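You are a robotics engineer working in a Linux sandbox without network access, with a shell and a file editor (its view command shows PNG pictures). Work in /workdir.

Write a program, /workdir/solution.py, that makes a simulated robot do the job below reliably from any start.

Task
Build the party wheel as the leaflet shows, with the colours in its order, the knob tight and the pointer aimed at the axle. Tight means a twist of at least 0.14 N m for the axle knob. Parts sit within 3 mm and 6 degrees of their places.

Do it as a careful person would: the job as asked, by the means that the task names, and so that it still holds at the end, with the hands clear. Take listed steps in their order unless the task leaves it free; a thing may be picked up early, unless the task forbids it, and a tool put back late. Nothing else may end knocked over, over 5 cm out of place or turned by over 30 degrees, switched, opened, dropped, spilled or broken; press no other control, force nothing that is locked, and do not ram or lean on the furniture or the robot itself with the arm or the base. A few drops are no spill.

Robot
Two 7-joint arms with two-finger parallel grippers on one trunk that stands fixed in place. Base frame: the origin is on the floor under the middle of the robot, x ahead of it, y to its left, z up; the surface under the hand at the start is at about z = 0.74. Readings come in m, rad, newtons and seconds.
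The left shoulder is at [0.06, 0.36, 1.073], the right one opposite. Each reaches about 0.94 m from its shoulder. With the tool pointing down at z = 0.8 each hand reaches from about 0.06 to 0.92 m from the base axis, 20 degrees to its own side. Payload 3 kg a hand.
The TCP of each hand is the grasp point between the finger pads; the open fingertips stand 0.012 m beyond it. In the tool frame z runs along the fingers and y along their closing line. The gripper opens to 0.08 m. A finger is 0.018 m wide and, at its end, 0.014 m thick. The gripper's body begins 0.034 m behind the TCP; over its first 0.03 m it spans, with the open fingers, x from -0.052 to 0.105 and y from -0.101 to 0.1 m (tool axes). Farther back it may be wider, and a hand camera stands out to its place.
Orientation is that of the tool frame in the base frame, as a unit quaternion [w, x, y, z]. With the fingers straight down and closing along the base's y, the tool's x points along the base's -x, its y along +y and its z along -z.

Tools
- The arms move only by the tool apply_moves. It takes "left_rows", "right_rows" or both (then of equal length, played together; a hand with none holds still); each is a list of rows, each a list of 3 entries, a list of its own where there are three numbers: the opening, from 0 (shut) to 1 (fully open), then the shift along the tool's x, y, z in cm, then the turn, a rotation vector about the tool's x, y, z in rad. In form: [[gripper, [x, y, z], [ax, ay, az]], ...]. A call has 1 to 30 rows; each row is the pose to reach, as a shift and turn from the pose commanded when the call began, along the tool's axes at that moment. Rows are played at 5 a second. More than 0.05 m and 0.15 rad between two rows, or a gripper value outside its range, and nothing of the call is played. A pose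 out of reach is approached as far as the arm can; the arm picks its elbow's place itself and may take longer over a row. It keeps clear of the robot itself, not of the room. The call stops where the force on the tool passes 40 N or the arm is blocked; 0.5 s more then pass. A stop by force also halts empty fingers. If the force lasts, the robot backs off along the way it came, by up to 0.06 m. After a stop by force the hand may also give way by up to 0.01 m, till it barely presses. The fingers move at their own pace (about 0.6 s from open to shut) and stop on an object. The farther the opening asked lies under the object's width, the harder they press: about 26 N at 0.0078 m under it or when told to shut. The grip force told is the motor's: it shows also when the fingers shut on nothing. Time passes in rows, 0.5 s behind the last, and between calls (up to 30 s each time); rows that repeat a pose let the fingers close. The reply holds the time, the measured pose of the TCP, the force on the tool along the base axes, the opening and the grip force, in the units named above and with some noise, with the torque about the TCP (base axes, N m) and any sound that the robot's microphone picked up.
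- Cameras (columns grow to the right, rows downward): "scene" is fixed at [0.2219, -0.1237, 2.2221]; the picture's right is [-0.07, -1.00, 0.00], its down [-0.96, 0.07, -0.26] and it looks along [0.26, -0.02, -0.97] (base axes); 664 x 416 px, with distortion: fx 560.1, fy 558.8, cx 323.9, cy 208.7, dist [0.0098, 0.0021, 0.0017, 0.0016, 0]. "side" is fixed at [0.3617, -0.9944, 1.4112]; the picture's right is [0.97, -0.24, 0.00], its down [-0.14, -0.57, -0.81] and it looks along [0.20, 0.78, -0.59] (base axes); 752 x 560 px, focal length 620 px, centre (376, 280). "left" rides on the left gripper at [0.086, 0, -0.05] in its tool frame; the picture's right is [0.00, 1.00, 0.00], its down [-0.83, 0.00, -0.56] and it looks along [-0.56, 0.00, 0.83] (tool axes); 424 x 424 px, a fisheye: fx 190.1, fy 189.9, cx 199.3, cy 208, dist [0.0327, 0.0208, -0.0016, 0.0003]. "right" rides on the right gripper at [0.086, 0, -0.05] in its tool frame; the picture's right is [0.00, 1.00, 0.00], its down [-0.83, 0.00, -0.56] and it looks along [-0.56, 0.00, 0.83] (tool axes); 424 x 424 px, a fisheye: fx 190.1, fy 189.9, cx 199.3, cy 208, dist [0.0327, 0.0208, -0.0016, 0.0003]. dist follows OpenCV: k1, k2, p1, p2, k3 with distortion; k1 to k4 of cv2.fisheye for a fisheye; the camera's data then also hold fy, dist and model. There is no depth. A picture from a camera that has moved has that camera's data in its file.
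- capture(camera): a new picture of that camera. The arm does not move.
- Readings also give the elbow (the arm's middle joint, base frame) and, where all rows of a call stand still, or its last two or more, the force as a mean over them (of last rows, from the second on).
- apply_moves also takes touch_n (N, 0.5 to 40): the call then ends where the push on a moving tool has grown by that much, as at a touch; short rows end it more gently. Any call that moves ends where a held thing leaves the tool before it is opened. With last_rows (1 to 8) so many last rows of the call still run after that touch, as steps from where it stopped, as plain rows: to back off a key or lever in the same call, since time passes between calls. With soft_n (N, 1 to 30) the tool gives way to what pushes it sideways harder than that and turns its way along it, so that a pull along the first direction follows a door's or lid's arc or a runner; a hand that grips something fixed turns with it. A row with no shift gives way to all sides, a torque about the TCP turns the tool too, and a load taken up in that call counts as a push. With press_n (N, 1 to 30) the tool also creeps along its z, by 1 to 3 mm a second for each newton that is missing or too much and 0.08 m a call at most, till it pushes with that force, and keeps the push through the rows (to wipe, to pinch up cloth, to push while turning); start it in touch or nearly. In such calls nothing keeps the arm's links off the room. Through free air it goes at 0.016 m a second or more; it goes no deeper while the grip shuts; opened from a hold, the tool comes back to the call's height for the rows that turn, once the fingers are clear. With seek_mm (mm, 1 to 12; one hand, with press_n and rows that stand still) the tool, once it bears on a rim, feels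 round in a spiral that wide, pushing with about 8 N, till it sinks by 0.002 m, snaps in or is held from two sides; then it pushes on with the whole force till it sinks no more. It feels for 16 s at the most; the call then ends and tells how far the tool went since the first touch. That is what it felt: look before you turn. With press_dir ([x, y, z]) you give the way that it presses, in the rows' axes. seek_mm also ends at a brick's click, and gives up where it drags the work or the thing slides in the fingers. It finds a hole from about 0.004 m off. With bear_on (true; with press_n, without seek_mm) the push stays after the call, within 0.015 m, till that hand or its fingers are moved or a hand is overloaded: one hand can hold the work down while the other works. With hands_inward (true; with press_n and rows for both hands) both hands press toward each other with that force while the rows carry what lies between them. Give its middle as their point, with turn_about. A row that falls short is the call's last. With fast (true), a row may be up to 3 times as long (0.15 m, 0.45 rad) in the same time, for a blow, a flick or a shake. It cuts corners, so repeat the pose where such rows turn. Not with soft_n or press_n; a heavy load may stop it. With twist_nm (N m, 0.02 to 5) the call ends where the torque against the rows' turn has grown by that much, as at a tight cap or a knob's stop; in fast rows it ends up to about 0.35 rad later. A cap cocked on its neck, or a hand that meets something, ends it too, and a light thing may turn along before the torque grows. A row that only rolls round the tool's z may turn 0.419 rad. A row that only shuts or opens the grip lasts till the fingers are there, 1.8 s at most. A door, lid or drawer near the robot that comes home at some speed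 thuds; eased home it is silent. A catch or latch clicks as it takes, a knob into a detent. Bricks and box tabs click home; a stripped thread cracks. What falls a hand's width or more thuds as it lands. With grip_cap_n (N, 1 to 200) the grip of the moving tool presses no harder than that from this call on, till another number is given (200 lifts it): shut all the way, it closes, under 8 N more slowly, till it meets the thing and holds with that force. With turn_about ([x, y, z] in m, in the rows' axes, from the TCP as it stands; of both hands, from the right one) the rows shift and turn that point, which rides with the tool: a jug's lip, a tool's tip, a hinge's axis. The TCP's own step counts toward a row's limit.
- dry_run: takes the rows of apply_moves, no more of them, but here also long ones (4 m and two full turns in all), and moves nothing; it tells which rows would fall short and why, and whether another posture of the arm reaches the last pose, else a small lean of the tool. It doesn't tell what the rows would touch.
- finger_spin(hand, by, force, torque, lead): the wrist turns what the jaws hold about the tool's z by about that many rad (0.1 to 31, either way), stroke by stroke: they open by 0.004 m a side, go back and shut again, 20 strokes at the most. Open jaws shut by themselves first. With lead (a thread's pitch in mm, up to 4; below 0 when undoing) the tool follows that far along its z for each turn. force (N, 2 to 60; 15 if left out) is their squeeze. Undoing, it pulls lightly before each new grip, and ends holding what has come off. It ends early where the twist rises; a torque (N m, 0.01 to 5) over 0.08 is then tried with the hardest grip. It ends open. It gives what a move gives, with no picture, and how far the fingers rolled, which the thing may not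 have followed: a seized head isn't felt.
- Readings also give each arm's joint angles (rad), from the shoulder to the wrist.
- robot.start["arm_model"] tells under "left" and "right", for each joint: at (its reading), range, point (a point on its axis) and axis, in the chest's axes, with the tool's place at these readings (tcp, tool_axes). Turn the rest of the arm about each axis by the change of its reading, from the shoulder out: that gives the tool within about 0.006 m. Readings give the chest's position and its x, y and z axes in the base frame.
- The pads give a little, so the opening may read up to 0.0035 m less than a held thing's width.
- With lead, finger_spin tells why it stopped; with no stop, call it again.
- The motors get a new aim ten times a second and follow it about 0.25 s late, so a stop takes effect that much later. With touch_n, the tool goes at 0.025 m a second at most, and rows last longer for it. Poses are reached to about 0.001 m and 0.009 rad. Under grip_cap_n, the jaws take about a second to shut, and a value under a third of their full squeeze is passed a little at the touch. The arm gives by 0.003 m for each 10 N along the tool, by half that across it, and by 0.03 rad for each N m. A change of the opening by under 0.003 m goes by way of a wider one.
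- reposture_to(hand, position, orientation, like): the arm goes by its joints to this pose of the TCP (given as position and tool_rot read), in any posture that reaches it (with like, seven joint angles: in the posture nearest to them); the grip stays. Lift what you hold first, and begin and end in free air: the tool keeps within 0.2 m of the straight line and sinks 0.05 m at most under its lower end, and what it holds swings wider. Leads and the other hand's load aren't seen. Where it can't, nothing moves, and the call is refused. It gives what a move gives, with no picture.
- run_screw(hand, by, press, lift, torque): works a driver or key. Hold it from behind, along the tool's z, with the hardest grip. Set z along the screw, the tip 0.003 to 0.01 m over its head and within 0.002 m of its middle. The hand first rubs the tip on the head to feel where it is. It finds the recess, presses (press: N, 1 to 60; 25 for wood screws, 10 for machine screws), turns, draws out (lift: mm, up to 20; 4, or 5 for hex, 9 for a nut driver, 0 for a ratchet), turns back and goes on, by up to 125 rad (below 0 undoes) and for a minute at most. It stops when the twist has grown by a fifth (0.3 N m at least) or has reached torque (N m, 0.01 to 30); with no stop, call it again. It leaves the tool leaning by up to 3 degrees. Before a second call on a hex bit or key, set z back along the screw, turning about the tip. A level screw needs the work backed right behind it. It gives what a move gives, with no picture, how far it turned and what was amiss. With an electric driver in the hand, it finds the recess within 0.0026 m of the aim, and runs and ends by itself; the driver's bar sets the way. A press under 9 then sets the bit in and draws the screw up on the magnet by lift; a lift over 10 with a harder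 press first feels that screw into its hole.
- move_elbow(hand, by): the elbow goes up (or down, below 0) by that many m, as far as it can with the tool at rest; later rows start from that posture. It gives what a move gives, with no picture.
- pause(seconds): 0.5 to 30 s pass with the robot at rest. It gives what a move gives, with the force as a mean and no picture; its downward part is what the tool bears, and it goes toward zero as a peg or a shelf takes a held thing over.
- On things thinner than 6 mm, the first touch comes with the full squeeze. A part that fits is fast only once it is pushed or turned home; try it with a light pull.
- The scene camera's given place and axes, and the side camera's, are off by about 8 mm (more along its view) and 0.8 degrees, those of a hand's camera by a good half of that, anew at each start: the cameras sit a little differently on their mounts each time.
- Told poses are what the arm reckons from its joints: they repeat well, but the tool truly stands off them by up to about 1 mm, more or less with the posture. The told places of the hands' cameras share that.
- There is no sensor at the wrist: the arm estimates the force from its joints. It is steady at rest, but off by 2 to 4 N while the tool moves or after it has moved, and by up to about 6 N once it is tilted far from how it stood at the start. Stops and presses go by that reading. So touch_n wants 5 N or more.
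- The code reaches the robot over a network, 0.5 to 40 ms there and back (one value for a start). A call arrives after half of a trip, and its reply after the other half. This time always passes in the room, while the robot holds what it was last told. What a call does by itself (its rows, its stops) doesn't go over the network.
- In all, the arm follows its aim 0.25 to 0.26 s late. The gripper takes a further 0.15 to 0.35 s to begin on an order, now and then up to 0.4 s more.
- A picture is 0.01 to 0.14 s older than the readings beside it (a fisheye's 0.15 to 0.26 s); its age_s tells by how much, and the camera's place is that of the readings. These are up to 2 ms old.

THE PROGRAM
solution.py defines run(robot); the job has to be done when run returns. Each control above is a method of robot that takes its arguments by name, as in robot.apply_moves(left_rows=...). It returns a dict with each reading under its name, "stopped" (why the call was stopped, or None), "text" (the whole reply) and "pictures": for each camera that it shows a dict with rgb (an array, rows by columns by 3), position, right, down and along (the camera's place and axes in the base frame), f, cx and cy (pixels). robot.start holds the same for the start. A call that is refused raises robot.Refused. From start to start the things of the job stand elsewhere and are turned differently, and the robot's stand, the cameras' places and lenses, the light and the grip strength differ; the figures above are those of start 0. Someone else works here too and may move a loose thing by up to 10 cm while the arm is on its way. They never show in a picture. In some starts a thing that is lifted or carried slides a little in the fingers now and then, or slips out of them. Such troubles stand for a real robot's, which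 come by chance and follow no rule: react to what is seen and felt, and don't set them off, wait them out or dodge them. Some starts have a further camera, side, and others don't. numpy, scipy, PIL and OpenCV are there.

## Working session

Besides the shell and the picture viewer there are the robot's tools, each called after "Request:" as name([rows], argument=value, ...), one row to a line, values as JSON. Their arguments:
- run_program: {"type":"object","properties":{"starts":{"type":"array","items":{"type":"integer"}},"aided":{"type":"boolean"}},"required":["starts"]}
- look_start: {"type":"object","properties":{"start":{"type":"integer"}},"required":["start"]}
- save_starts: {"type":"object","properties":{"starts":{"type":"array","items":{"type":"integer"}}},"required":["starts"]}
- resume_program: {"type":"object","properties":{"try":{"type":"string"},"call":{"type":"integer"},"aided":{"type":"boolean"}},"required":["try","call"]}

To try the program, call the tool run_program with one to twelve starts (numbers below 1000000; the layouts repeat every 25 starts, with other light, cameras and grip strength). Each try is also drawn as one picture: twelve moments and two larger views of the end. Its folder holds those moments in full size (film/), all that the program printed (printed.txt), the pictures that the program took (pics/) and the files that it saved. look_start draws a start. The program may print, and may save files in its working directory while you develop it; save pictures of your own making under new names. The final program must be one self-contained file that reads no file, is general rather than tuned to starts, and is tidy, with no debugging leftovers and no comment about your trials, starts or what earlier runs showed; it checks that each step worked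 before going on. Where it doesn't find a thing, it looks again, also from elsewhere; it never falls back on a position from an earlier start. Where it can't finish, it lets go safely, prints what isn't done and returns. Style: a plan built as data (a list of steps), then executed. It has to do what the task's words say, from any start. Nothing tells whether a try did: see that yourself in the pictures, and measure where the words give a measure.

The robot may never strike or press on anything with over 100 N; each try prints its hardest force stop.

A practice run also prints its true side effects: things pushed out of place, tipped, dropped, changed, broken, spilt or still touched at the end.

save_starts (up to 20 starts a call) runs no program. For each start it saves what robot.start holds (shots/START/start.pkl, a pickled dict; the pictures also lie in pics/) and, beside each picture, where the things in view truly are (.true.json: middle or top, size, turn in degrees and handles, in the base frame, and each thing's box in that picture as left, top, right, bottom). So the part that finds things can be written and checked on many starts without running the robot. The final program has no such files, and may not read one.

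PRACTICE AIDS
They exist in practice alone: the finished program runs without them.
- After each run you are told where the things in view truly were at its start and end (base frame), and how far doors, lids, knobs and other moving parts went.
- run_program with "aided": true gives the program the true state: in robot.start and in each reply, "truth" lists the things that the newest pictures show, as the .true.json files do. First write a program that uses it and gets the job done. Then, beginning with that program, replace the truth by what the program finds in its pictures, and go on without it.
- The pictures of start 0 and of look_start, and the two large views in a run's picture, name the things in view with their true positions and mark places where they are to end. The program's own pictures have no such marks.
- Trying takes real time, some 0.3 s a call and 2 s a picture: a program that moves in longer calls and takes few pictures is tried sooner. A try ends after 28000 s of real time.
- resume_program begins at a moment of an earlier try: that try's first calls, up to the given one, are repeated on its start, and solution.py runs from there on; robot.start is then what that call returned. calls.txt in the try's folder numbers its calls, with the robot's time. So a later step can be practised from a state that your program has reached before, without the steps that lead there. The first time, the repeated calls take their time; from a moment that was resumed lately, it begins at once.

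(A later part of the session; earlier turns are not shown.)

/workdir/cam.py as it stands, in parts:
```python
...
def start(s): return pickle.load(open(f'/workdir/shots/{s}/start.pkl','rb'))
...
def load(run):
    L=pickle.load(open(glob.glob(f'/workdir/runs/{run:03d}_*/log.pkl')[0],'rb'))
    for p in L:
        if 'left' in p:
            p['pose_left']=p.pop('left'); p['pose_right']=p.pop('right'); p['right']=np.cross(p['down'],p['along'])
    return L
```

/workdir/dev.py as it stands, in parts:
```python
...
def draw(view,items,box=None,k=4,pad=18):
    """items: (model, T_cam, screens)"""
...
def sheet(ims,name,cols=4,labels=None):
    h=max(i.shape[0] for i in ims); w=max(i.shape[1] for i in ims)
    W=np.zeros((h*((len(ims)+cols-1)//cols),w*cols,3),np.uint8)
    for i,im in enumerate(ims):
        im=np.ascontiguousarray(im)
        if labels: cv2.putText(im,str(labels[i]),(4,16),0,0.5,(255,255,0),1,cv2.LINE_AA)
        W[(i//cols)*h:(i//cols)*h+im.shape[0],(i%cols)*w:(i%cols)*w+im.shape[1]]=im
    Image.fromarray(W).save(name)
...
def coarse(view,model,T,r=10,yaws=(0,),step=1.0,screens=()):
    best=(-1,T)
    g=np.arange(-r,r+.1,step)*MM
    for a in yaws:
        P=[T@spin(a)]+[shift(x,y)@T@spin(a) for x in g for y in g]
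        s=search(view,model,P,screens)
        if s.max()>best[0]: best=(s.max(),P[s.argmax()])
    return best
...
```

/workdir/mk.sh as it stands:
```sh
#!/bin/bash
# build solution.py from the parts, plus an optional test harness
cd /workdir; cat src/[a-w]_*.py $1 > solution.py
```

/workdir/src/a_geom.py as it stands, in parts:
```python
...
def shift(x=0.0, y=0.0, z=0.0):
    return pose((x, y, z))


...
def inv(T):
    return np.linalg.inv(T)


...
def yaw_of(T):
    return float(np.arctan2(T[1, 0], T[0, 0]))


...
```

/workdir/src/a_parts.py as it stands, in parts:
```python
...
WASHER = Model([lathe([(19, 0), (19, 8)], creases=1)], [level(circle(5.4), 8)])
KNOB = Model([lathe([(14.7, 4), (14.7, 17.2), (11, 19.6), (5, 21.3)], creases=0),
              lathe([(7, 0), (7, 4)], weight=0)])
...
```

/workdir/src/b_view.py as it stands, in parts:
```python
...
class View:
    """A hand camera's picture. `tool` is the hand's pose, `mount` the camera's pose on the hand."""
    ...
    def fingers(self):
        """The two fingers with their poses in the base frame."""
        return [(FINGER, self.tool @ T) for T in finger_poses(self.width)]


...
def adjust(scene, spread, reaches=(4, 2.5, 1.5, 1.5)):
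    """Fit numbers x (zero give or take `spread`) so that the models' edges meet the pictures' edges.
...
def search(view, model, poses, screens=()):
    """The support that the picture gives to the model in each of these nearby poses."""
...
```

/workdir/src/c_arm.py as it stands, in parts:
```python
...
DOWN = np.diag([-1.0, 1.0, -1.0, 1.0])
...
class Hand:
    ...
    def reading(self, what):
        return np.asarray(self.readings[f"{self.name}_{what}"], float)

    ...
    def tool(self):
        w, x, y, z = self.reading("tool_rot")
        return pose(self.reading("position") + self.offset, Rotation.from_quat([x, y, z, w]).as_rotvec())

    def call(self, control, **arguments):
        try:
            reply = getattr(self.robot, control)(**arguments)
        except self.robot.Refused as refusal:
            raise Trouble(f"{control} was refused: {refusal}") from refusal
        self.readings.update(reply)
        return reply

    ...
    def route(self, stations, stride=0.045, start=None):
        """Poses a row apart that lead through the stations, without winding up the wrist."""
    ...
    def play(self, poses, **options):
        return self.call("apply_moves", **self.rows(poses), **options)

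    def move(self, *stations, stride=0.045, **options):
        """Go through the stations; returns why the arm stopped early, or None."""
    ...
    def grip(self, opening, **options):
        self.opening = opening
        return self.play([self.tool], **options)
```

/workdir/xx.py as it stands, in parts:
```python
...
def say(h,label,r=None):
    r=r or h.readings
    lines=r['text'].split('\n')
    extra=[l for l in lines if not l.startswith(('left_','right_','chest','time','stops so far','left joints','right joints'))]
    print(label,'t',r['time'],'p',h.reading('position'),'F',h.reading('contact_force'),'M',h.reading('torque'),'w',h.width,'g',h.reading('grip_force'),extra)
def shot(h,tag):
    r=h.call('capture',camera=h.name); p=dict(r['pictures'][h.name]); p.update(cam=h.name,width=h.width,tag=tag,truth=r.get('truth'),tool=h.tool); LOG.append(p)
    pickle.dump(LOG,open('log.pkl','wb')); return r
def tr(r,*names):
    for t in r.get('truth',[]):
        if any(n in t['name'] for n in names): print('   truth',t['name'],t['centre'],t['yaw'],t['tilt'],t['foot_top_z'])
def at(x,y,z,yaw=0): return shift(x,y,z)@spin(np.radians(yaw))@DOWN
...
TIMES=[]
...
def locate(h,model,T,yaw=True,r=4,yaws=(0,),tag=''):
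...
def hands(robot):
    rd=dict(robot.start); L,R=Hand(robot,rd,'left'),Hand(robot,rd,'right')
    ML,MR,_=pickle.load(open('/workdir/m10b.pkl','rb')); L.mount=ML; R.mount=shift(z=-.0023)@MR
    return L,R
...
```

View /workdir/v/a.png

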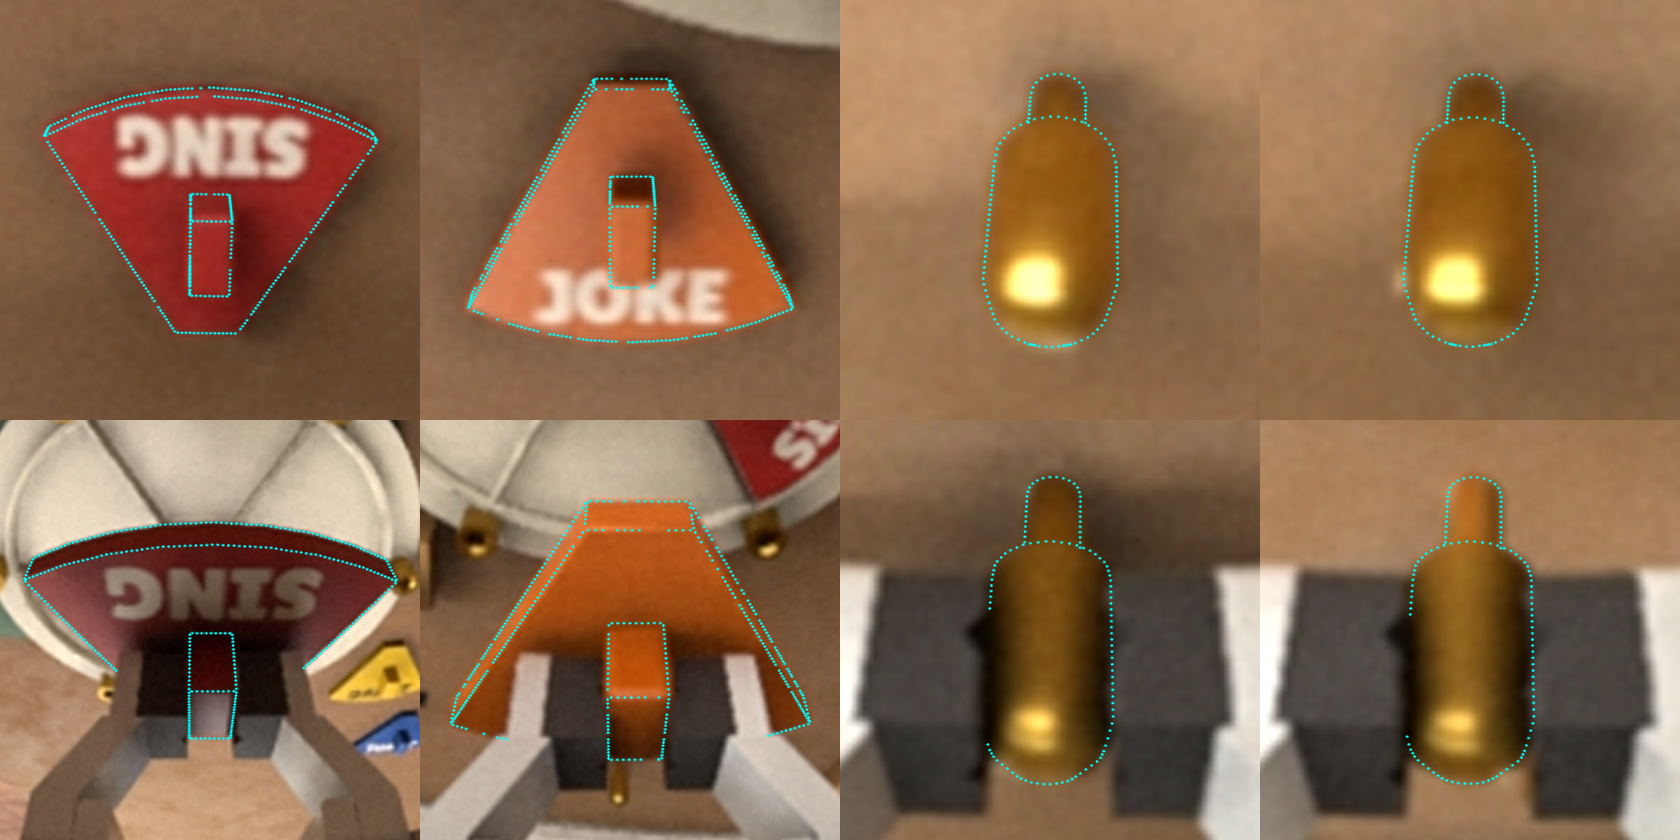

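```bash
cd /workdir && cat > x4.py <<'EOF'

def run(robot):
    L,R=hands(robot)
    h=L
    ax=(0.5113,-0.1502)
    h.opening=0.06
    W=shift(.5435,.050,.74); G=shift(z=.0145)@DOWN
    for extra in (0,1,2,3):
        h.move(shift(0,.15,.12)@W@G)
        P=h.route([shift(z=.12)@W@G]); h.play(P+[P[-1]]*extra); say(h,f'extra {extra}')
        locate(h,WASHER,W,yaw=False,tag='washer now')
        h.call('pause',seconds=.5); say(h,'paused')
        locate(h,WASHER,W,yaw=False,tag='washer later')
    h.move(shift(z=.02)@W@G); h.move(W@G,stride=.01); h.grip(0); say(h,'gripped'); shot(h,'washer held')
    h.move(shift(z=.11)@W@G)
    goal=shift(*ax,.74+.064)
    h.move(shift(z=.045)@goal@G); h.move(shift(z=.02)@goal@G); h.call('pause',seconds=.5); tr(shot(h,'above'),'washer','disc')
    h.move(shift(z=-.003)@goal@G,stride=.004,touch_n=6); say(h,'down'); tr(shot(h,'down'),'washer')
    if h.tool[2,3]>(goal@G)[2,3]+.003:
        h.play([h.tool]*2,press_n=6,seek_mm=3); say(h,'seek'); tr(shot(h,'seek'),'washer','plinth')
    h.grip(0.06); h.move(shift(z=.06)@goal@G); tr(shot(h,'left'),'washer','plinth')
    L.move(at(.35,.45,1.0))
    h=R; h.opening=0.05
    K=shift(.7318,-.0923,.74); G=shift(z=.017)@DOWN
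    h.move(shift(z=.12)@K@G); h.move(shift(z=.02)@K@G); h.move(K@G,stride=.01); h.grip(0); say(h,'knob gripped'); shot(h,'knob held')
    h.move(shift(z=.11)@K@G)
    goal=shift(*ax,.74+.072)
    h.move(shift(z=.04)@goal@G); h.move(shift(z=.013)@goal@G); h.call('pause',seconds=.5); shot(h,'above')
    h.move(shift(z=-.002)@goal@G,stride=.003,touch_n=6); say(h,'down'); tr(shot(h,'down'),'knob','plinth')
    for k in range(5):
        r=h.call('finger_spin',hand=h.name,by=6.3,lead=1.0,torque=0.2); say(h,'spin'); h.opening=h.width; tr(shot(h,'spun'),'knob','plinth','disc')
        if r['stopped']: break
    print(r)
    h.grip(0.05); h.move(shift(z=.06)@goal@G); tr(shot(h,'left'),'knob','plinth')
    robot.capture(camera='side')
    print([t for t in TIMES if t[0]=='finger_spin'])
EOF
cat xh.py x4.py > xx.py && ./mk.sh xx.py
```

```text
(no output)
```

Request:
resume_program(try="007_start10", call=38, aided=true)

```text
start 10: the program ran to its end; ended at 114 s after 53 calls; force stops 0; side effects: none; picture: runs/010_start10/film.png
truly, at the start (base frame, m): wheel plinth middle [0.484, -0.144, 0.78], turned 165.0 degrees; bearing ring middle [0.661, -0.105, 0.745], turned -73.0 degrees; wheel disc middle [0.567, 0.254, 0.758], turned -44.0 degrees; red wedge middle [0.496, -0.453, 0.751], turned -91.0 degrees; wheel peg middle [0.83, 0.212, 0.756], turned -113.0 degrees; yellow wedge middle [0.607, -0.304, 0.751], turned -11.0 degrees; wheel peg middle [0.837, 0.417, 0.756], turned 97.0 degrees; blue wedge middle [0.624, -0.403, 0.751], turned -16.0 degrees; wheel peg middle [0.799, -0.073, 0.756], turned -59.0 degrees; orange wedge middle [0.501, -0.301, 0.751], turned 9.0 degrees; wheel peg middle [0.734, -0.001, 0.756], turned -93.0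 degrees; green wedge middle [0.734, -0.371, 0.751], turned -2.0 degrees; wheel peg middle [0.914, 0.206, 0.756], turned -27.0 degrees; purple wedge middle [0.832, -0.519, 0.751], turned -135.0 degrees; wheel peg middle [0.62, 0.087, 0.756], turned -17.0 degrees; hub washer middle [0.543, 0.049, 0.744], turned 48.0 degrees
truly, at the end (base frame, m): wheel plinth middle [0.482, -0.143, 0.78], turned 165.0 degrees; wheel disc middle [0.511, -0.15, 0.786], turned -75.0 degrees; red wedge middle [0.496, -0.453, 0.751], turned -91.0 degrees; wheel peg middle [0.83, 0.212, 0.756], turned -113.0 degrees; yellow wedge middle [0.607, -0.304, 0.751], turned -11.0 degrees; wheel peg middle [0.837, 0.417, 0.756], turned 97.0 degrees; blue wedge middle [0.624, -0.403, 0.751], turned -16.0 degrees; wheel peg middle [0.799, -0.073, 0.756], turned -59.0 degrees; orange wedge middle [0.501, -0.301, 0.751], turned 9.0 degrees; wheel peg middle [0.734, -0.001, 0.756], turned -93.0 degrees; green wedge middle [0.734, -0.371, 0.751], turned -2.0 degrees; wheel peg middle [0.914, 0.206, 0.756], turned -27.0 degrees; purple wedge middle [0.832, -0.519, 0.751], turned -135.0 degrees; wheel peg middle [0.62, 0.087, 0.756], turned -17.0 degrees; hub washer middle [0.511, -0.151, 0.808], turned 47.0 degrees; pointer post middle [0.655, -0.214, 0.78], turned -86.0 degrees
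, 1.0, 0.0], [0.0, 0.0, 1.0]], 'fingers rolled': 0.0, 'strokes': 0, 'truth': [{'name': 'wheel plinth', 'centre': [0.482, -0.143, 0.78], 'size': [0.231, 0.15, 0.081], 'yaw': 165.0, 'tilt': 0, 'foot_top_z': [0.74, 0.821]}, {'name': 'wheel disc', 'centre': [0.511, -0.15, 0.786], 'size': [0.2, 0.2, 0.036], 'yaw': -75.0, 'tilt': 0, 'foot_top_z': [0.768, 0.804]}, {'name': 'red wedge', 'centre': [0.496, -0.453, 0.751], 'size': [0.076, 0.062, 0.022], 'yaw': -91.0, 'tilt': 0, 'foot_top_z': [0.74, 0.762]}, {'name': 'wheel peg', 'centre': [0.83, 0.212, 0.756], 'size': [0.012, 0.012, 0.033], 'yaw': -113.0, 'tilt': 0, 'foot_top_z': [0.74, 0.773]}, {'name': 'yellow wedge', 'centre': [0.607, -0.304, 0.751], 'size': [0.076, 0.062, 0.022], 'yaw': -11.0, 'tilt': 0, 'foot_top_z': [0.74, 0.762]}, {'name': 'wheel peg', 'centre': [0.837, 0.417, 0.756], 'size': [0.012, 0.012, 0.033], 'yaw': 97.0, 'tilt': 0, 'foot_top_z': [0.74, 0.773]}, {'name': 'blue wedge', 'centre': [0.624, -0.403, 0.751], 'size': [0.076, 0.062, 0.022], 'yaw': -16.0, 'tilt': 0, 'foot_top_z': [0.74, 0.762]}, {'name': 'wheel peg', 'centre': [0.799, -0.073, 0.756], 'size': [0.012, 0.012, 0.033], 'yaw': -59.0, 'tilt': 0, 'foot_top_z': [0.74, 0.773]}, {'name': 'orange wedge', 'centre': [0.501, -0.301, 0.751], 'size': [0.076, 0.062, 0.022], 'yaw': 9.0, 'tilt': 0, 'foot_top_z': [0.74, 0.762]}, {'name': 'wheel peg', 'centre': [0.734, -0.001, 0.756], 'size': [0.012, 0.012, 0.033], 'yaw': -93.0, 'tilt': 0, 'foot_top_z': [0.74, 0.773]}, {'name': 'green wedge', 'centre': [0.734, -0.371, 0.751], 'size': [0.076, 0.062, 0.022], 'yaw': -2.0, 'tilt': 0, 'foot_top_z': [0.74, 0.762]}, {'name': 'wheel peg', 'centre': [0.914, 0.206, 0.756], 'size': [0.012, 0.012, 0.033], 'yaw': -27.0, 'tilt': 0, 'foot_top_z': [0.74, 0.773]}, {'name': 'purple wedge',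 'centre': [0.832, -0.519, 0.751], 'size': [0.076, 0.062, 0.022], 'yaw': -135.0, 'tilt': 0, 'foot_top_z': [0.74, 0.762]}, {'name': 'wheel peg', 'centre': [0.62, 0.087, 0.756], 'size': [0.012, 0.012, 0.033], 'yaw': -17.0, 'tilt': 0, 'foot_top_z': [0.74, 0.773]}, {'name': 'hub washer', 'centre': [0.511, -0.151, 0.808], 'size': [0.038, 0.038, 0.008], 'yaw': 47.0, 'tilt': 0, 'foot_top_z': [0.804, 0.812]}, {'name': 'pointer post', 'centre': [0.655, -0.214, 0.78], 'size': [0.016, 0.016, 0.07], 'yaw': -86.0, 'tilt': 0, 'foot_top_z': [0.745, 0.815]}], 'pictures': {}}
   truth wheel plinth [0.482, -0.143, 0.78] 165.0 0 [0.74, 0.821]
[('finger_spin', 3.6, 2.1, ['hand', 'by', 'lead', 'torque'])]
```

```bash
cd /workdir; cat runs/010*/printed.txt | cut -c1-700
```

```text
extra 0 t 63.6 p [0.5426 0.05   0.8739] F [ 2.1 -0.1  0.4] M [-0.01  0.2  -0.02] w 0.06 g 0.1 []
  located washer now [0.544  0.0494 0.74  ] 0.0 support [0.65]
paused t 64.7 p [0.5427 0.0496 0.8741] F [2.6 0.7 0.4] M [-0.04  0.26  0.04] w 0.06 g 0.1 []
  located washer later [0.5434 0.0497 0.74  ] 0.0 support [0.65]
extra 1 t 67.6 p [0.5437 0.0496 0.8748] F [-1.2  0.6 -1.7] M [ 0.11 -0.11  0.14] w 0.06 g 0.1 []
  located washer now [0.543  0.0498 0.74  ] 0.0 support [0.63]
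paused t 68.7 p [0.5436 0.0497 0.8748] F [-0.7  0.5 -2.1] M [ 0.05 -0.1   0.11] w 0.06 g 0.0 []
  located washer later [0.5431 0.0499 0.74  ] 0.0 support [0.63]
extra 2 t 71.8 p [0.5449 0.0493 0.8752] F [ 1.8  0.2 -2.3] M [0.07 0.42 0.04] w 0.06 g 0.1 []
  located washer now [0.5445 0.0496 0.74  ] 0.0 support [0.63]
paused t 73.0 p [0.5444 0.0494 0.8749] F [ 1.8  0.5 -2.3] M [0.05 0.29 0.05] w 0.06 g 0.1 []
  located washer later [0.5433 0.0499 0.74  ] 0.0 support [0.63]
extra 3 t 76.3 p [0.5435 0.0495 0.8739] F [ 2.   1.  -0.1] M [-0.11  0.2  -0.04] w 0.06 g 0.1 []
  located washer now [0.543  0.0498 0.74  ] 0.0 support [0.63]
paused t 77.4 p [0.5435 0.0496 0.8739] F [1.8 0.8 0.1] M [-0.12  0.19  0.01] w 0.06 g 0.0 []
  located washer later [0.5431 0.0498 0.74  ] 0.0 support [0.62]
gripped t 81.6 p [0.5431 0.0499 0.7545] F [-0.4  1.  -0.1] M [-0.05 -0.01  0.12] w 0.036 g 30.0 []
   truth wheel disc [0.511, -0.15, 0.786] -75.0 0 [0.768, 0.804]
   truth hub washer [0.511, -0.151, 0.828] 48.0 0 [0.824, 0.832]
down t 88.2 p [ 0.5108 -0.1502  0.8183] F [0.4 0.6 0. ] M [0.04 0.09 0.09] w 0.036 g 29.9 ["stopped in row 6 (left hand): the force on the tool changed by as much as was asked; the commanded pose now lies on the row's line, as far along as the tool got"]
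   truth hub washer [0.511, -0.151, 0.808] 47.0 0 [0.804, 0.812]
   truth wheel plinth [0.482, -0.143, 0.78] 165.0 0 [0.74, 0.821]
   truth hub washer [0.511, -0.151, 0.808] 47.0 0 [0.804, 0.812]
knob gripped t 103.3 p [ 0.7321 -0.0923  0.7575] F [0.5 1.9 0.2] M [-0.4   0.04  0.31] w 0.0 g 23.1 []
down t 109.9 p [ 0.5112 -0.1497  0.8331] F [-0.5  2.4  0.6] M [-0.1  -0.11  0.18] w 0.0 g 23.5 ["stopped in row 6 (right hand): the force on the tool changed by as much as was asked; the commanded pose now lies on the row's line, as far along as the tool got"]
   truth wheel plinth [0.482, -0.143, 0.78] 165.0 0 [0.74, 0.821]
spin t 112.0 p [ 0.5112 -0.1497  0.8331] F [-0.4  2.6  0. ] M [-0.14 -0.08  0.25] w 0.0 g 23.2 ['fingers rolled: 0.0', 'strokes: 0', 'stopped: the jaws are shut, and hold nothing']
   truth wheel plinth [0.482, -0.143, 0.78] 165.0 0 [0.74, 0.821]
   truth wheel disc [0.511, -0.15, 0.786] -75.0 0 [0.768, 0.804]
{'stopped': 'the jaws are shut, and hold nothing', 'text': 'time: 112.0\nleft_position: [0.3501, 0.4496, 0.9987]\nleft_tool_rot: [0.002, 0.001, 1.0, -0.002]\nleft_contact_force: [0.4, -0.4, -0.6]\nleft_mean force: [0.39, -0.3, -0.73]\nleft_torque: [0.11, 0.02, -0.03]\nleft_width: 0.06\nleft_grip_force: 0.1\nleft_joint angles: [0.054, -0.752, -0.391, 2.904, -0.316, 0.972, -0.058]\nleft_elbow: [-0.0979, 0.3999, 1.3561]\nright_position: [0.5112, -0.1497, 0.8331]\nright_tool_rot: [-0.003, -0.002, 1.0, 0.0]\nright_contact_force: [-0.4, 2.6, 0.0]\nright_mean force: [-0.38, 2.53, 0.15]\nright_torque: [-0.14, -0.08, 0.25]\nright_width: 0.0\nright_grip_force: 23.2\nright_joint angles: [0.403, 0.295, 
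   truth wheel plinth [0.482, -0.143, 0.78] 165.0 0 [0.74, 0.821]
[('finger_spin', 3.6, 2.1, ['hand', 'by', 'lead', 'torque'])]
```

```bash
cd /workdir && cat > t7.py <<'EOF'
from dev import *
L=pickle.load(open('runs/010_start10/log.pkl','rb'))
print([(i,p['tag']) for i,p in enumerate(L)])
idx=[8,9,11,12,13,16]
sheet([np.clip(L[i]['rgb']*1.2,0,255).astype(np.uint8) for i in idx],'v/a.png',3,[f"{i} {L[i]['tag']}" for i in idx])
EOF
python t7.py; cat runs/010*/calls.txt | tr '\n' ';'
```

```text
[(0, 'washer now'), (1, 'washer later'), (2, 'washer now'), (3, 'washer later'), (4, 'washer now'), (5, 'washer later'), (6, 'washer now'), (7, 'washer later'), (8, 'washer held'), (9, 'above'), (10, 'down'), (11, 'left'), (12, 'knob held'), (13, 'above'), (14, 'down'), (15, 'spun'), (16, 'left')]
1 1.9 s apply_moves;2 4.2 s apply_moves;3 5.2 s apply_moves;4 6.8 s apply_moves;5 8.1 s apply_moves;6 8.1 s capture;7 9.5 s apply_moves;8 10.2 s apply_moves;9 10.2 s capture;10 11.4 s apply_moves;11 11.4 s capture;12 17.1 s apply_moves;13 17.2 s capture;14 18.1 s apply_moves;15 18.1 s capture;16 19.3 s apply_moves;17 20.4 s apply_moves;18 20.4 s capture;19 20.4 s capture;20 23.0 s apply_moves;21 25.5 s apply_moves;22 26.7 s apply_moves;23 28.3 s apply_moves;24 29.4 s apply_moves;25 30.5 s pause;26 30.5 s capture;27 33.0 s apply_moves;28 33.8 s apply_moves;29 33.8 s capture;30 35.0 s apply_moves;31 55.9 s apply_moves;32 55.9 s capture;33 56.7 s apply_moves;34 56.7 s capture;35 58.3 s apply_moves;36 59.4 s apply_moves;37 59.4 s capture;38 59.5 s capture;39 62.2 s apply_moves;40 63.6 s apply_moves;41 63.6 s capture;42 64.7 s pause;43 64.7 s capture;44 66.1 s apply_moves;45 67.6 s apply_moves;46 67.6 s capture;47 68.7 s pause;48 68.7 s capture;49 70.1 s apply_moves;50 71.8 s apply_moves;51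 71.9 s capture;52 73.0 s pause;53 73.0 s capture;54 74.4 s apply_moves;55 76.3 s apply_moves;56 76.3 s capture;57 77.4 s pause;58 77.4 s capture;59 78.6 s apply_moves;60 79.8 s apply_moves;61 81.6 s apply_moves;62 81.6 s capture;63 82.8 s apply_moves;64 84.5 s apply_moves;65 85.2 s apply_moves;66 86.2 s pause;67 86.2 s capture;68 88.2 s apply_moves;69 88.2 s capture;70 89.4 s apply_moves;71 90.3 s apply_moves;72 90.4 s capture;73 94.7 s apply_moves;74 98.8 s apply_moves;75 100.7 s apply_moves;76 101.8 s apply_moves;77 103.3 s apply_moves;78 103.4 s capture;79 104.5 s apply_moves;80 106.3 s apply_moves;81 107.0 s apply_moves;82 108.0 s pause;83 108.1 s capture;84 109.9 s apply_moves;85 109.9 s capture;86 112.0 s finger_spin;87 112.0 s capture;88 113.3 s apply_moves;89 114.3 s apply_moves;90 114.3 s capture;91 114.3 s capture;
```

View /workdir/v/a.png

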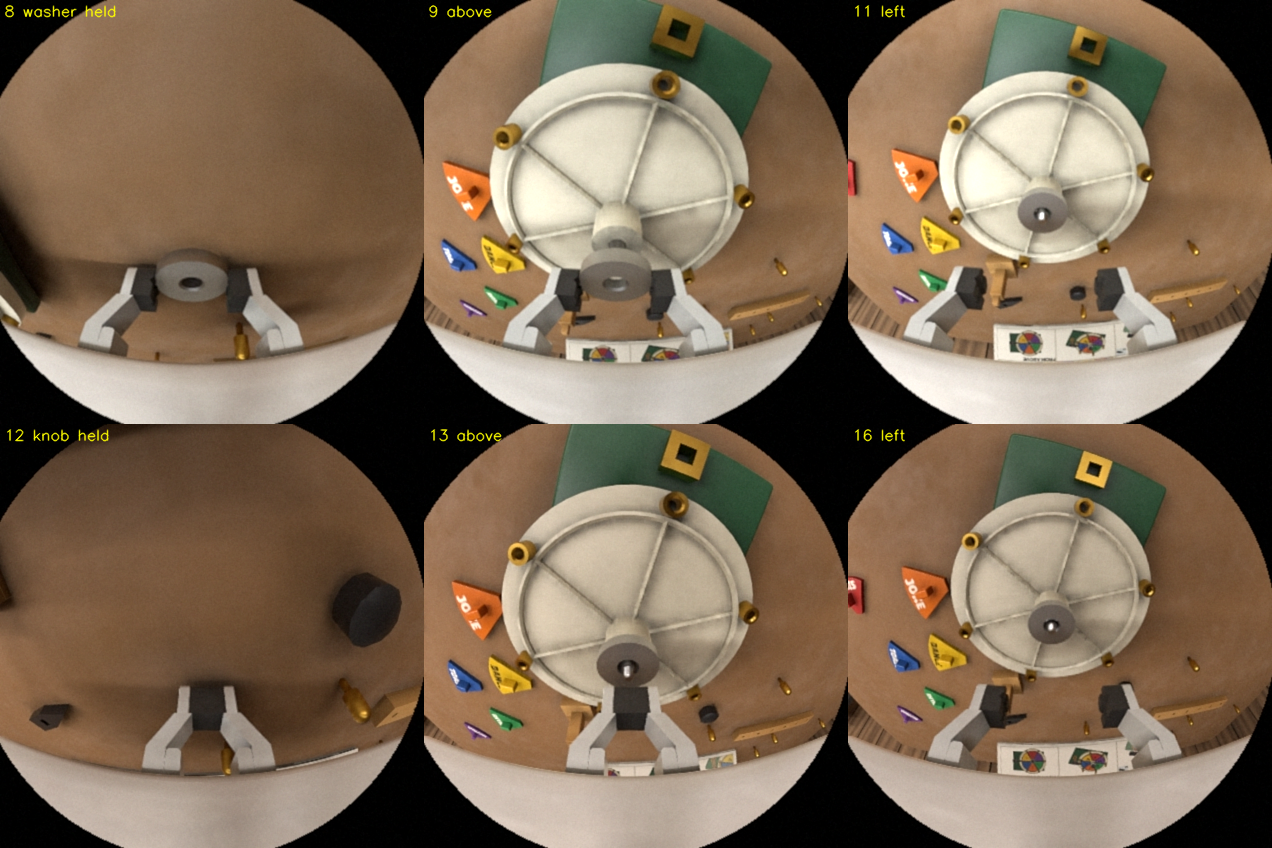

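```bash
cd /workdir && cat > t7.py <<'EOF'
from dev import *
L=pickle.load(open('runs/010_start10/log.pkl','rb'))
ML,MR,_=pickle.load(open('m10b.pkl','rb')); MR=shift(z=-.0023)@MR
v=View(L[12],0,MR)
b=max((coarse(v,KNOB,shift(x,y,.74),8,step=2) for x in np.arange(.64,.72,.016) for y in np.arange(-.05,.04,.016)),key=lambda b:b[0]); print(b)
EOF
python t7.py
cat > x4.py <<'EOF'

def run(robot):
    L,R=hands(robot)
    ax=(0.5113,-0.1502)
    h=R; h.opening=0.05
    K=shift(KX,KY,.74); G=shift(z=.017)@DOWN
    h.move(shift(z=.1)@h.tool); h.move(shift(z=.08)@K@G); h.call('pause',seconds=.5)
    K,_=locate(h,KNOB,K,yaw=False,tag='knob')
    h.move(shift(z=.02)@K@G); h.move(K@G,stride=.01); h.grip(0); say(h,'knob gripped'); shot(h,'knob held')
    h.move(shift(z=.11)@K@G)
    goal=shift(*ax,.74+.072)
    h.move(shift(z=.04)@goal@G); h.move(shift(z=.013)@goal@G); h.call('pause',seconds=.5); shot(h,'above')
    h.move(shift(z=-.002)@goal@G,stride=.003,touch_n=6); say(h,'down'); tr(shot(h,'down'),'knob','plinth')
    for k in range(5):
        r=h.call('finger_spin',hand=h.name,by=6.3,lead=1.0,torque=0.2); say(h,'spin'); print(np.degrees(yaw_of(h.tool@DOWN))); h.opening=h.width; tr(shot(h,'spun'),'knob','plinth','disc')
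        if r['stopped']: break
    h.grip(0.05); h.move(shift(z=.06)@goal@G); tr(shot(h,'left'),'knob','plinth')
    robot.capture(camera='side')
    print([t for t in TIMES if t[0]=='finger_spin'])
EOF
```

```text
(np.float64(0.5066766239511138), array([[ 1.   ,  0.   ,  0.   ,  0.678],
       [ 0.   ,  1.   ,  0.   , -0.024],
       [ 0.   ,  0.   ,  1.   ,  0.74 ],
       [ 0.   ,  0.   ,  0.   ,  1.   ]]))
```

```bash
cd /workdir && sed -i 's/KX,KY/.678,-.024/' x4.py && cat xh.py x4.py > xx.py && ./mk.sh xx.py
```

```text
(no output)
```

Request:
resume_program(try="010_start10", call=78, aided=true)

```text
start 10: the program ran to its end; ended at 273 s after 29 calls; force stops 0; side effects: none; picture: runs/011_start10/film.png
truly, at the start (base frame, m): wheel plinth middle [0.484, -0.144, 0.78], turned 165.0 degrees; bearing ring middle [0.661, -0.105, 0.745], turned -73.0 degrees; wheel disc middle [0.567, 0.254, 0.758], turned -44.0 degrees; red wedge middle [0.496, -0.453, 0.751], turned -91.0 degrees; wheel peg middle [0.83, 0.212, 0.756], turned -113.0 degrees; yellow wedge middle [0.607, -0.304, 0.751], turned -11.0 degrees; wheel peg middle [0.837, 0.417, 0.756], turned 97.0 degrees; blue wedge middle [0.624, -0.403, 0.751], turned -16.0 degrees; wheel peg middle [0.799, -0.073, 0.756], turned -59.0 degrees; orange wedge middle [0.501, -0.301, 0.751], turned 9.0 degrees; wheel peg middle [0.734, -0.001, 0.756], turned -93.0 degrees; green wedge middle [0.734, -0.371, 0.751], turned -2.0 degrees; wheel peg middle [0.914, 0.206, 0.756], turned -27.0 degrees; purple wedge middle [0.832, -0.519, 0.751], turned -135.0 degrees; wheel peg middle [0.62, 0.087, 0.756], turned -17.0 degrees; hub washer middle [0.543, 0.049, 0.744], turned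 48.0 degrees
truly, at the end (base frame, m): wheel plinth middle [0.481, -0.144, 0.78], turned 164.0 degrees; wheel disc middle [0.509, -0.152, 0.786], turned -75.0 degrees; red wedge middle [0.496, -0.453, 0.751], turned -91.0 degrees; wheel peg middle [0.83, 0.212, 0.756], turned -113.0 degrees; yellow wedge middle [0.607, -0.304, 0.751], turned -11.0 degrees; wheel peg middle [0.837, 0.417, 0.756], turned 97.0 degrees; blue wedge middle [0.624, -0.403, 0.751], turned -16.0 degrees; wheel peg middle [0.799, -0.073, 0.756], turned -59.0 degrees; orange wedge middle [0.501, -0.301, 0.751], turned 9.0 degrees; wheel peg middle [0.734, -0.001, 0.756], turned -93.0 degrees; green wedge middle [0.734, -0.371, 0.751], turned -2.0 degrees; wheel peg middle [0.914, 0.206, 0.756], turned -27.0 degrees; purple wedge middle [0.832, -0.519, 0.751], turned -135.0 degrees; wheel peg middle [0.62, 0.087, 0.756], turned -17.0 degrees; hub washer middle [0.509, -0.152, 0.808], turned 47.0 degrees; pointer post middle [0.655, -0.214, 0.78], turned -86.0 degrees
  located knob [ 0.6776 -0.0248  0.74  ] -0.0 support [0.61]
knob gripped t 111.6 p [ 0.6775 -0.025   0.7571] F [ 0.5  0.8 -0.3] M [-0.05 -0.02  0.28] w 0.029 g 29.9 []
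down t 118.9 p [ 0.511  -0.1509  0.8359] F [ 1.1  1.1 -0.4] M [ 0.16 -0.04  0.16] w 0.029 g 30.0 ["stopped in row 4 (right hand): the force on the tool changed by as much as was asked; the commanded pose now lies on the row's line, as far along as the tool got"]
   truth wheel plinth [0.482, -0.143, 0.78] 165.0 0 [0.74, 0.821]
spin t 148.6 p [ 0.511  -0.1511  0.8341] F [-0.3  1.7  0. ] M [-0.19 -0.11  0.22] w 0.0452 g 0.1 ['fingers rolled: 6.301', 'strokes: 4']
-1.6041834402494497
   truth wheel plinth [0.482, -0.143, 0.78] 165.0 0 [0.74, 0.821]
   truth wheel disc [0.511, -0.151, 0.786] -75.0 0 [0.768, 0.804]
spin t 179.0 p [ 0.5106 -0.1512  0.8333] F [0.2 1.5 0.8] M [-0.13  0.06  0.2 ] w 0.0452 g 0.0 ['fingers rolled: 6.301', 'strokes: 4']
-2.520371287334199
   truth wheel plinth [0.481, -0.143, 0.78] 165.0 0 [0.74, 0.821]
   truth wheel disc [0.51, -0.151, 0.786] -75.0 0 [0.768, 0.804]
spin t 209.8 p [ 0.5097 -0.1512  0.8328] F [-0.5  2.6  1.7] M [-0.26 -0.24  0.13] w 0.0455 g 0.1 ['fingers rolled: 6.301', 'strokes: 4']
-3.6678548267636804
   truth wheel plinth [0.481, -0.143, 0.78] 165.0 0 [0.74, 0.821]
   truth wheel disc [0.51, -0.151, 0.786] -75.0 0 [0.768, 0.804]
spin t 240.3 p [ 0.5098 -0.1514  0.8322] F [0.4 1.3 0.1] M [-0.05  0.04  0.27] w 0.0452 g 0.0 ['fingers rolled: 6.301', 'strokes: 4']
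-4.9275066261053535
   truth wheel plinth [0.481, -0.143, 0.78] 165.0 0 [0.74, 0.821]
   truth wheel disc [0.51, -0.151, 0.786] -75.0 0 [0.768, 0.804]
spin t 270.5 p [ 0.5097 -0.1517  0.8319] F [0.5 1.1 0.7] M [-0.05  0.11  0.07] w 0.0452 g 0.1 ['fingers rolled: 6.301', 'strokes: 4']
-6.0786218081173145
   truth wheel plinth [0.481, -0.144, 0.78] 164.0 0 [0.74, 0.821]
   truth wheel disc [0.509, -0.152, 0.786] -75.0 0 [0.768, 0.804]
   truth wheel plinth [0.481, -0.144, 0.78] 164.0 0 [0.74, 0.821]
[('finger_spin', 51.39, 29.7, ['hand', 'by', 'lead', 'torque']), ('finger_spin', 65.28, 30.4, ['hand', 'by', 'lead', 'torque']), ('finger_spin', 62.48, 30.8, ['hand', 'by', 'lead', 'torque']), ('finger_spin', 64.02, 30.5, ['hand', 'by', 'lead', 'torque']), ('finger_spin', 62.19, 30.2, ['hand', 'by', 'lead', 'torque'])]
```

```bash
cd /workdir; cat runs/011*/printed.txt | cut -c1-700
```

```text
  located knob [ 0.6776 -0.0248  0.74  ] -0.0 support [0.61]
knob gripped t 111.6 p [ 0.6775 -0.025   0.7571] F [ 0.5  0.8 -0.3] M [-0.05 -0.02  0.28] w 0.029 g 29.9 []
down t 118.9 p [ 0.511  -0.1509  0.8359] F [ 1.1  1.1 -0.4] M [ 0.16 -0.04  0.16] w 0.029 g 30.0 ["stopped in row 4 (right hand): the force on the tool changed by as much as was asked; the commanded pose now lies on the row's line, as far along as the tool got"]
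   truth wheel plinth [0.482, -0.143, 0.78] 165.0 0 [0.74, 0.821]
spin t 148.6 p [ 0.511  -0.1511  0.8341] F [-0.3  1.7  0. ] M [-0.19 -0.11  0.22] w 0.0452 g 0.1 ['fingers rolled: 6.301', 'strokes: 4']
-1.6041834402494497
   truth wheel plinth [0.482, -0.143, 0.78] 165.0 0 [0.74, 0.821]
   truth wheel disc [0.511, -0.151, 0.786] -75.0 0 [0.768, 0.804]
spin t 179.0 p [ 0.5106 -0.1512  0.8333] F [0.2 1.5 0.8] M [-0.13  0.06  0.2 ] w 0.0452 g 0.0 ['fingers rolled: 6.301', 'strokes: 4']
-2.520371287334199
   truth wheel plinth [0.481, -0.143, 0.78] 165.0 0 [0.74, 0.821]
   truth wheel disc [0.51, -0.151, 0.786] -75.0 0 [0.768, 0.804]
spin t 209.8 p [ 0.5097 -0.1512  0.8328] F [-0.5  2.6  1.7] M [-0.26 -0.24  0.13] w 0.0455 g 0.1 ['fingers rolled: 6.301', 'strokes: 4']
-3.6678548267636804
   truth wheel plinth [0.481, -0.143, 0.78] 165.0 0 [0.74, 0.821]
   truth wheel disc [0.51, -0.151, 0.786] -75.0 0 [0.768, 0.804]
spin t 240.3 p [ 0.5098 -0.1514  0.8322] F [0.4 1.3 0.1] M [-0.05  0.04  0.27] w 0.0452 g 0.0 ['fingers rolled: 6.301', 'strokes: 4']
-4.9275066261053535
   truth wheel plinth [0.481, -0.143, 0.78] 165.0 0 [0.74, 0.821]
   truth wheel disc [0.51, -0.151, 0.786] -75.0 0 [0.768, 0.804]
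spin t 270.5 p [ 0.5097 -0.1517  0.8319] F [0.5 1.1 0.7] M [-0.05  0.11  0.07] w 0.0452 g 0.1 ['fingers rolled: 6.301', 'strokes: 4']
-6.0786218081173145
   truth wheel plinth [0.481, -0.144, 0.78] 164.0 0 [0.74, 0.821]
   truth wheel disc [0.509, -0.152, 0.786] -75.0 0 [0.768, 0.804]
   truth wheel plinth [0.481, -0.144, 0.78] 164.0 0 [0.74, 0.821]
[('finger_spin', 51.39, 29.7, ['hand', 'by', 'lead', 'torque']), ('finger_spin', 65.28, 30.4, ['hand', 'by', 'lead', 'torque']), ('finger_spin', 62.48, 30.8, ['hand', 'by', 'lead', 'torque']), ('finger_spin', 64.02, 30.5, ['hand', 'by', 'lead', 'torque']), ('finger_spin', 62.19, 30.2, ['hand', 'by', 'lead', 'torque'])]
```

```bash
cd /workdir && cat > t7.py <<'EOF'
from dev import *
L=pickle.load(open('runs/011_start10/log.pkl','rb'))
ML,MR,_=pickle.load(open('m10b.pkl','rb')); MR=shift(z=-.0023)@MR
V=[View(p,p['width'],MR) for p in L]
ims=[]
for i in range(1,len(L)):
    v=V[i]; C=inv(v.camera); F=[(m,C@S) for m,S in v.fingers()]
    T=v.tool@inv(shift(z=.017)@DOWN); T[:3,:3]=np.eye(3)
    if i==len(L)-1: T=shift(.509,-.152,.815)
    P=[shift(z=z)@T for z in np.arange(-.006,.006,.0005)]; T=P[np.argmax([search(v,KNOB,[p],[(m,S) for m,S in F])[0] for p in P])]
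    f=lambda x: shift(*x)@T
    x,s=adjust(lambda x:[(v,KNOB,C@f(x),F)],[.0003,.0003,.003]); T=f(x)
    print(i,L[i]['tag'],(T[:3,3]*1000).round(1),(v.tool[:3,3]*1000).round(1),s)
    ims.append(draw(v,[(KNOB,C@T,F)],k=400,pad=30))
sheet(ims,'v/a.png',5)
EOF
python t7.py; ls runs/011*/pics
```

```text
1 knob held [677.4 -24.9 740.6] [677.4 -25.  757. ] [np.float64(0.3413558262405332)]
2 above [ 511.3 -149.9  825.2] [ 511.4 -150.1  841.6] [np.float64(0.3506882043410489)]
3 down [ 510.5 -150.6  819.9] [ 510.6 -150.8  836. ] [np.float64(0.2772811314182634)]
4 spun [ 511.  -151.1  819. ] [ 510.9 -151.2  834.6] [np.float64(0.46298510755618555)]
5 spun [ 510.5 -151.1  817.9] [ 510.3 -151.1  833.5] [np.float64(0.4164951720271715)]
6 spun [ 509.8 -151.3  816.8] [ 509.6 -151.3  832.9] [np.float64(0.43164038048774517)]
7 spun [ 510.  -151.4  815.7] [ 509.8 -151.4  832.2] [np.float64(0.43995559114740557)]
8 spun [ 509.3 -151.9  814.8] [ 509.2 -151.7  832.2] [np.float64(0.413858428379715)]
9 left [ 509.1 -152.6  814.8] [ 510.6 -150.3  888.5] [np.float64(0.5363948266383562)]
095_right.json
095_right.png
100_right.json
100_right.png
104_right.json
104_right.png
110_right.json
110_right.png
113_right.json
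113_right.png
116_right.json
116_right.png
119_right.json
119_right.png
122_right.json
122_right.png
125_right.json
125_right.png
128_right.json
128_right.png
131_right.json
131_right.png
132_side.json
132_side.png
```

View /workdir/v/a.png

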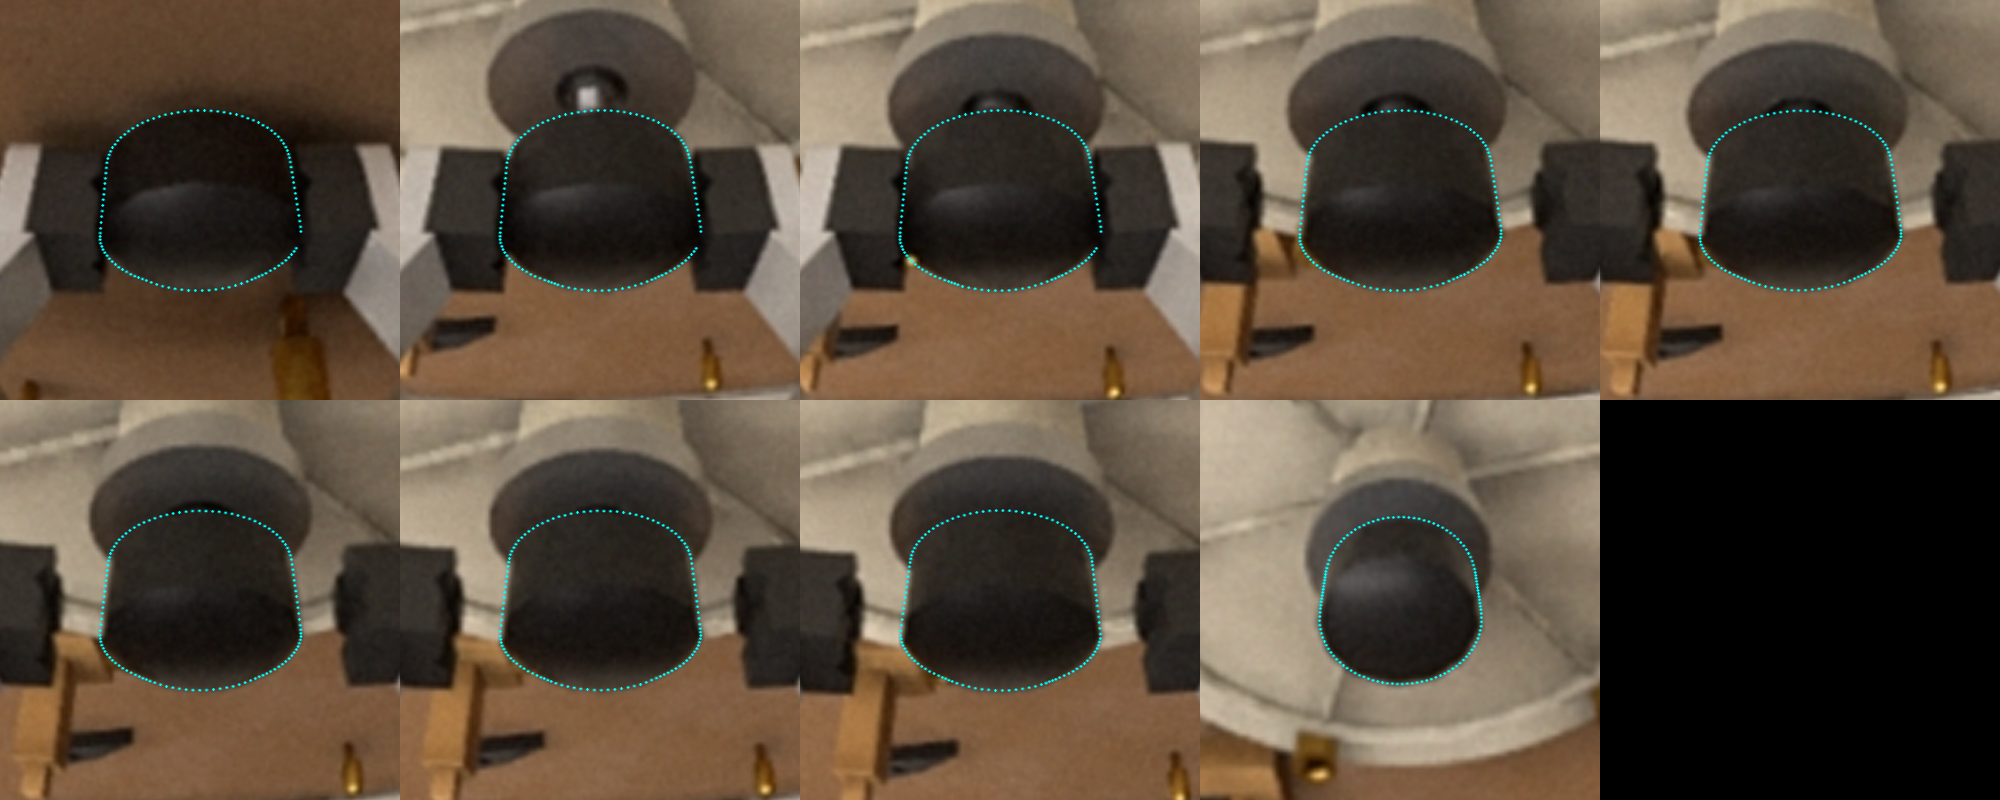

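```bash
cd /workdir && python -c "
from dev import *
s=start(10); print(s['arm_model']['right'])
"
cat > x4.py <<'EOF'

def run(robot):
    L,R=hands(robot)
    ax=(0.5113,-0.1502)
    h=R; h.opening=0.05
    K=shift(.6776,-.0248,.74); G=shift(z=.019)@DOWN
    h.move(shift(z=.1)@h.tool); h.move(shift(z=.08)@K@G)
    h.move(shift(z=.02)@K@G); h.move(K@G,stride=.01); h.grip(0); say(h,'knob gripped')
    h.move(shift(z=.11)@K@G)
    goal=shift(*ax,.74+.072)
    h.move(shift(z=.04)@goal@G); h.move(shift(z=.013)@goal@G)
    h.move(shift(z=-.002)@goal@G,stride=.003,touch_n=6); say(h,'down'); print(h.reading('joint angles'))
    def roll(by,opening,sink=0,first=0,**o):
        n=int(np.ceil(abs(by)/.41))
        rows=[[opening/.08,[0,0,0],[0,0,0]]]*first+[[opening/.08,[0,0,100*sink*(k+1)/n],[0,0,by*(k+1)/n]] for k in range(n)]
        return h.call('apply_moves',**{h.name+'_rows':rows},**o)
    j=h.reading('joint angles')[6]
    roll(2.4-j,0,sink=.0004); say(h,'first'); print(h.reading('joint angles'))
    for k in range(7):
        roll(-4.712,.042,first=2); say(h,'back'); print(h.reading('joint angles'))
        h.opening=0; h.call('apply_moves',right_rows=[[0,[0,0,0],[0,0,0]]]); 
        r=roll(4.712,0,sink=.00075,twist_nm=.15); say(h,'stroke'); print(h.reading('joint angles')); tr(shot(h,'stroke'),'plinth')
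    for k in range(3):
        r=h.call('finger_spin',hand=h.name,by=9,lead=1.0,torque=0.22); say(h,'spin'); print(np.degrees(yaw_of(h.tool@DOWN))); h.opening=h.width; tr(shot(h,'spun'),'knob','plinth','disc')
        if r['stopped'] or r['fingers rolled']<8.9: break
    h.grip(0.05); h.move(shift(z=.06)@h.tool); h.call('pause',seconds=.5); tr(shot(h,'left'),'knob','plinth')
    print([t for t in TIMES if t[1]>3])
EOF
cat xh.py x4.py > xx.py && ./mk.sh xx.py
```

```text
{'at': [0.28728, -0.17698, 0.09599, 2.35916, 0.02042, 0.95871, 0.36984], 'range': [[-2.86234, 2.86234], [-1.72788, 1.72788], [-2.86234, 2.86234], [0.10472, 3.03687], [-2.86234, 2.86234], [-0.57596, 3.12414], [-3.64774, 2.07694]], 'point': [[0.06, -0.36, 0.0], [0.06, -0.36, 0.0], [0.0066, -0.3758, 0.3111], [0.0819, -0.3453, 0.3255], [0.4185, -0.2129, 0.1724], [0.4185, -0.2129, 0.1724], [0.5006, -0.1811, 0.0654]], 'axis': [[0.0, 0.0, 1.0], [-0.2833, 0.959, 0.0], [-0.1689, -0.0499, 0.9844], [-0.3725, 0.9279, -0.0169], [0.7631, 0.2959, -0.5746], [-0.3616, 0.9323, -0.0001], [0.0, -0.0001, -1.0]], 'slides': [False, False, False, False, False, False, False], 'tcp': [0.5006, -0.1812, -0.0346], 'tool_axes': [[-1.0, -0.0001, 0.0], [-0.0001, 1.0, -0.0001], [0.0, -0.0001, -1.0]]}
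```

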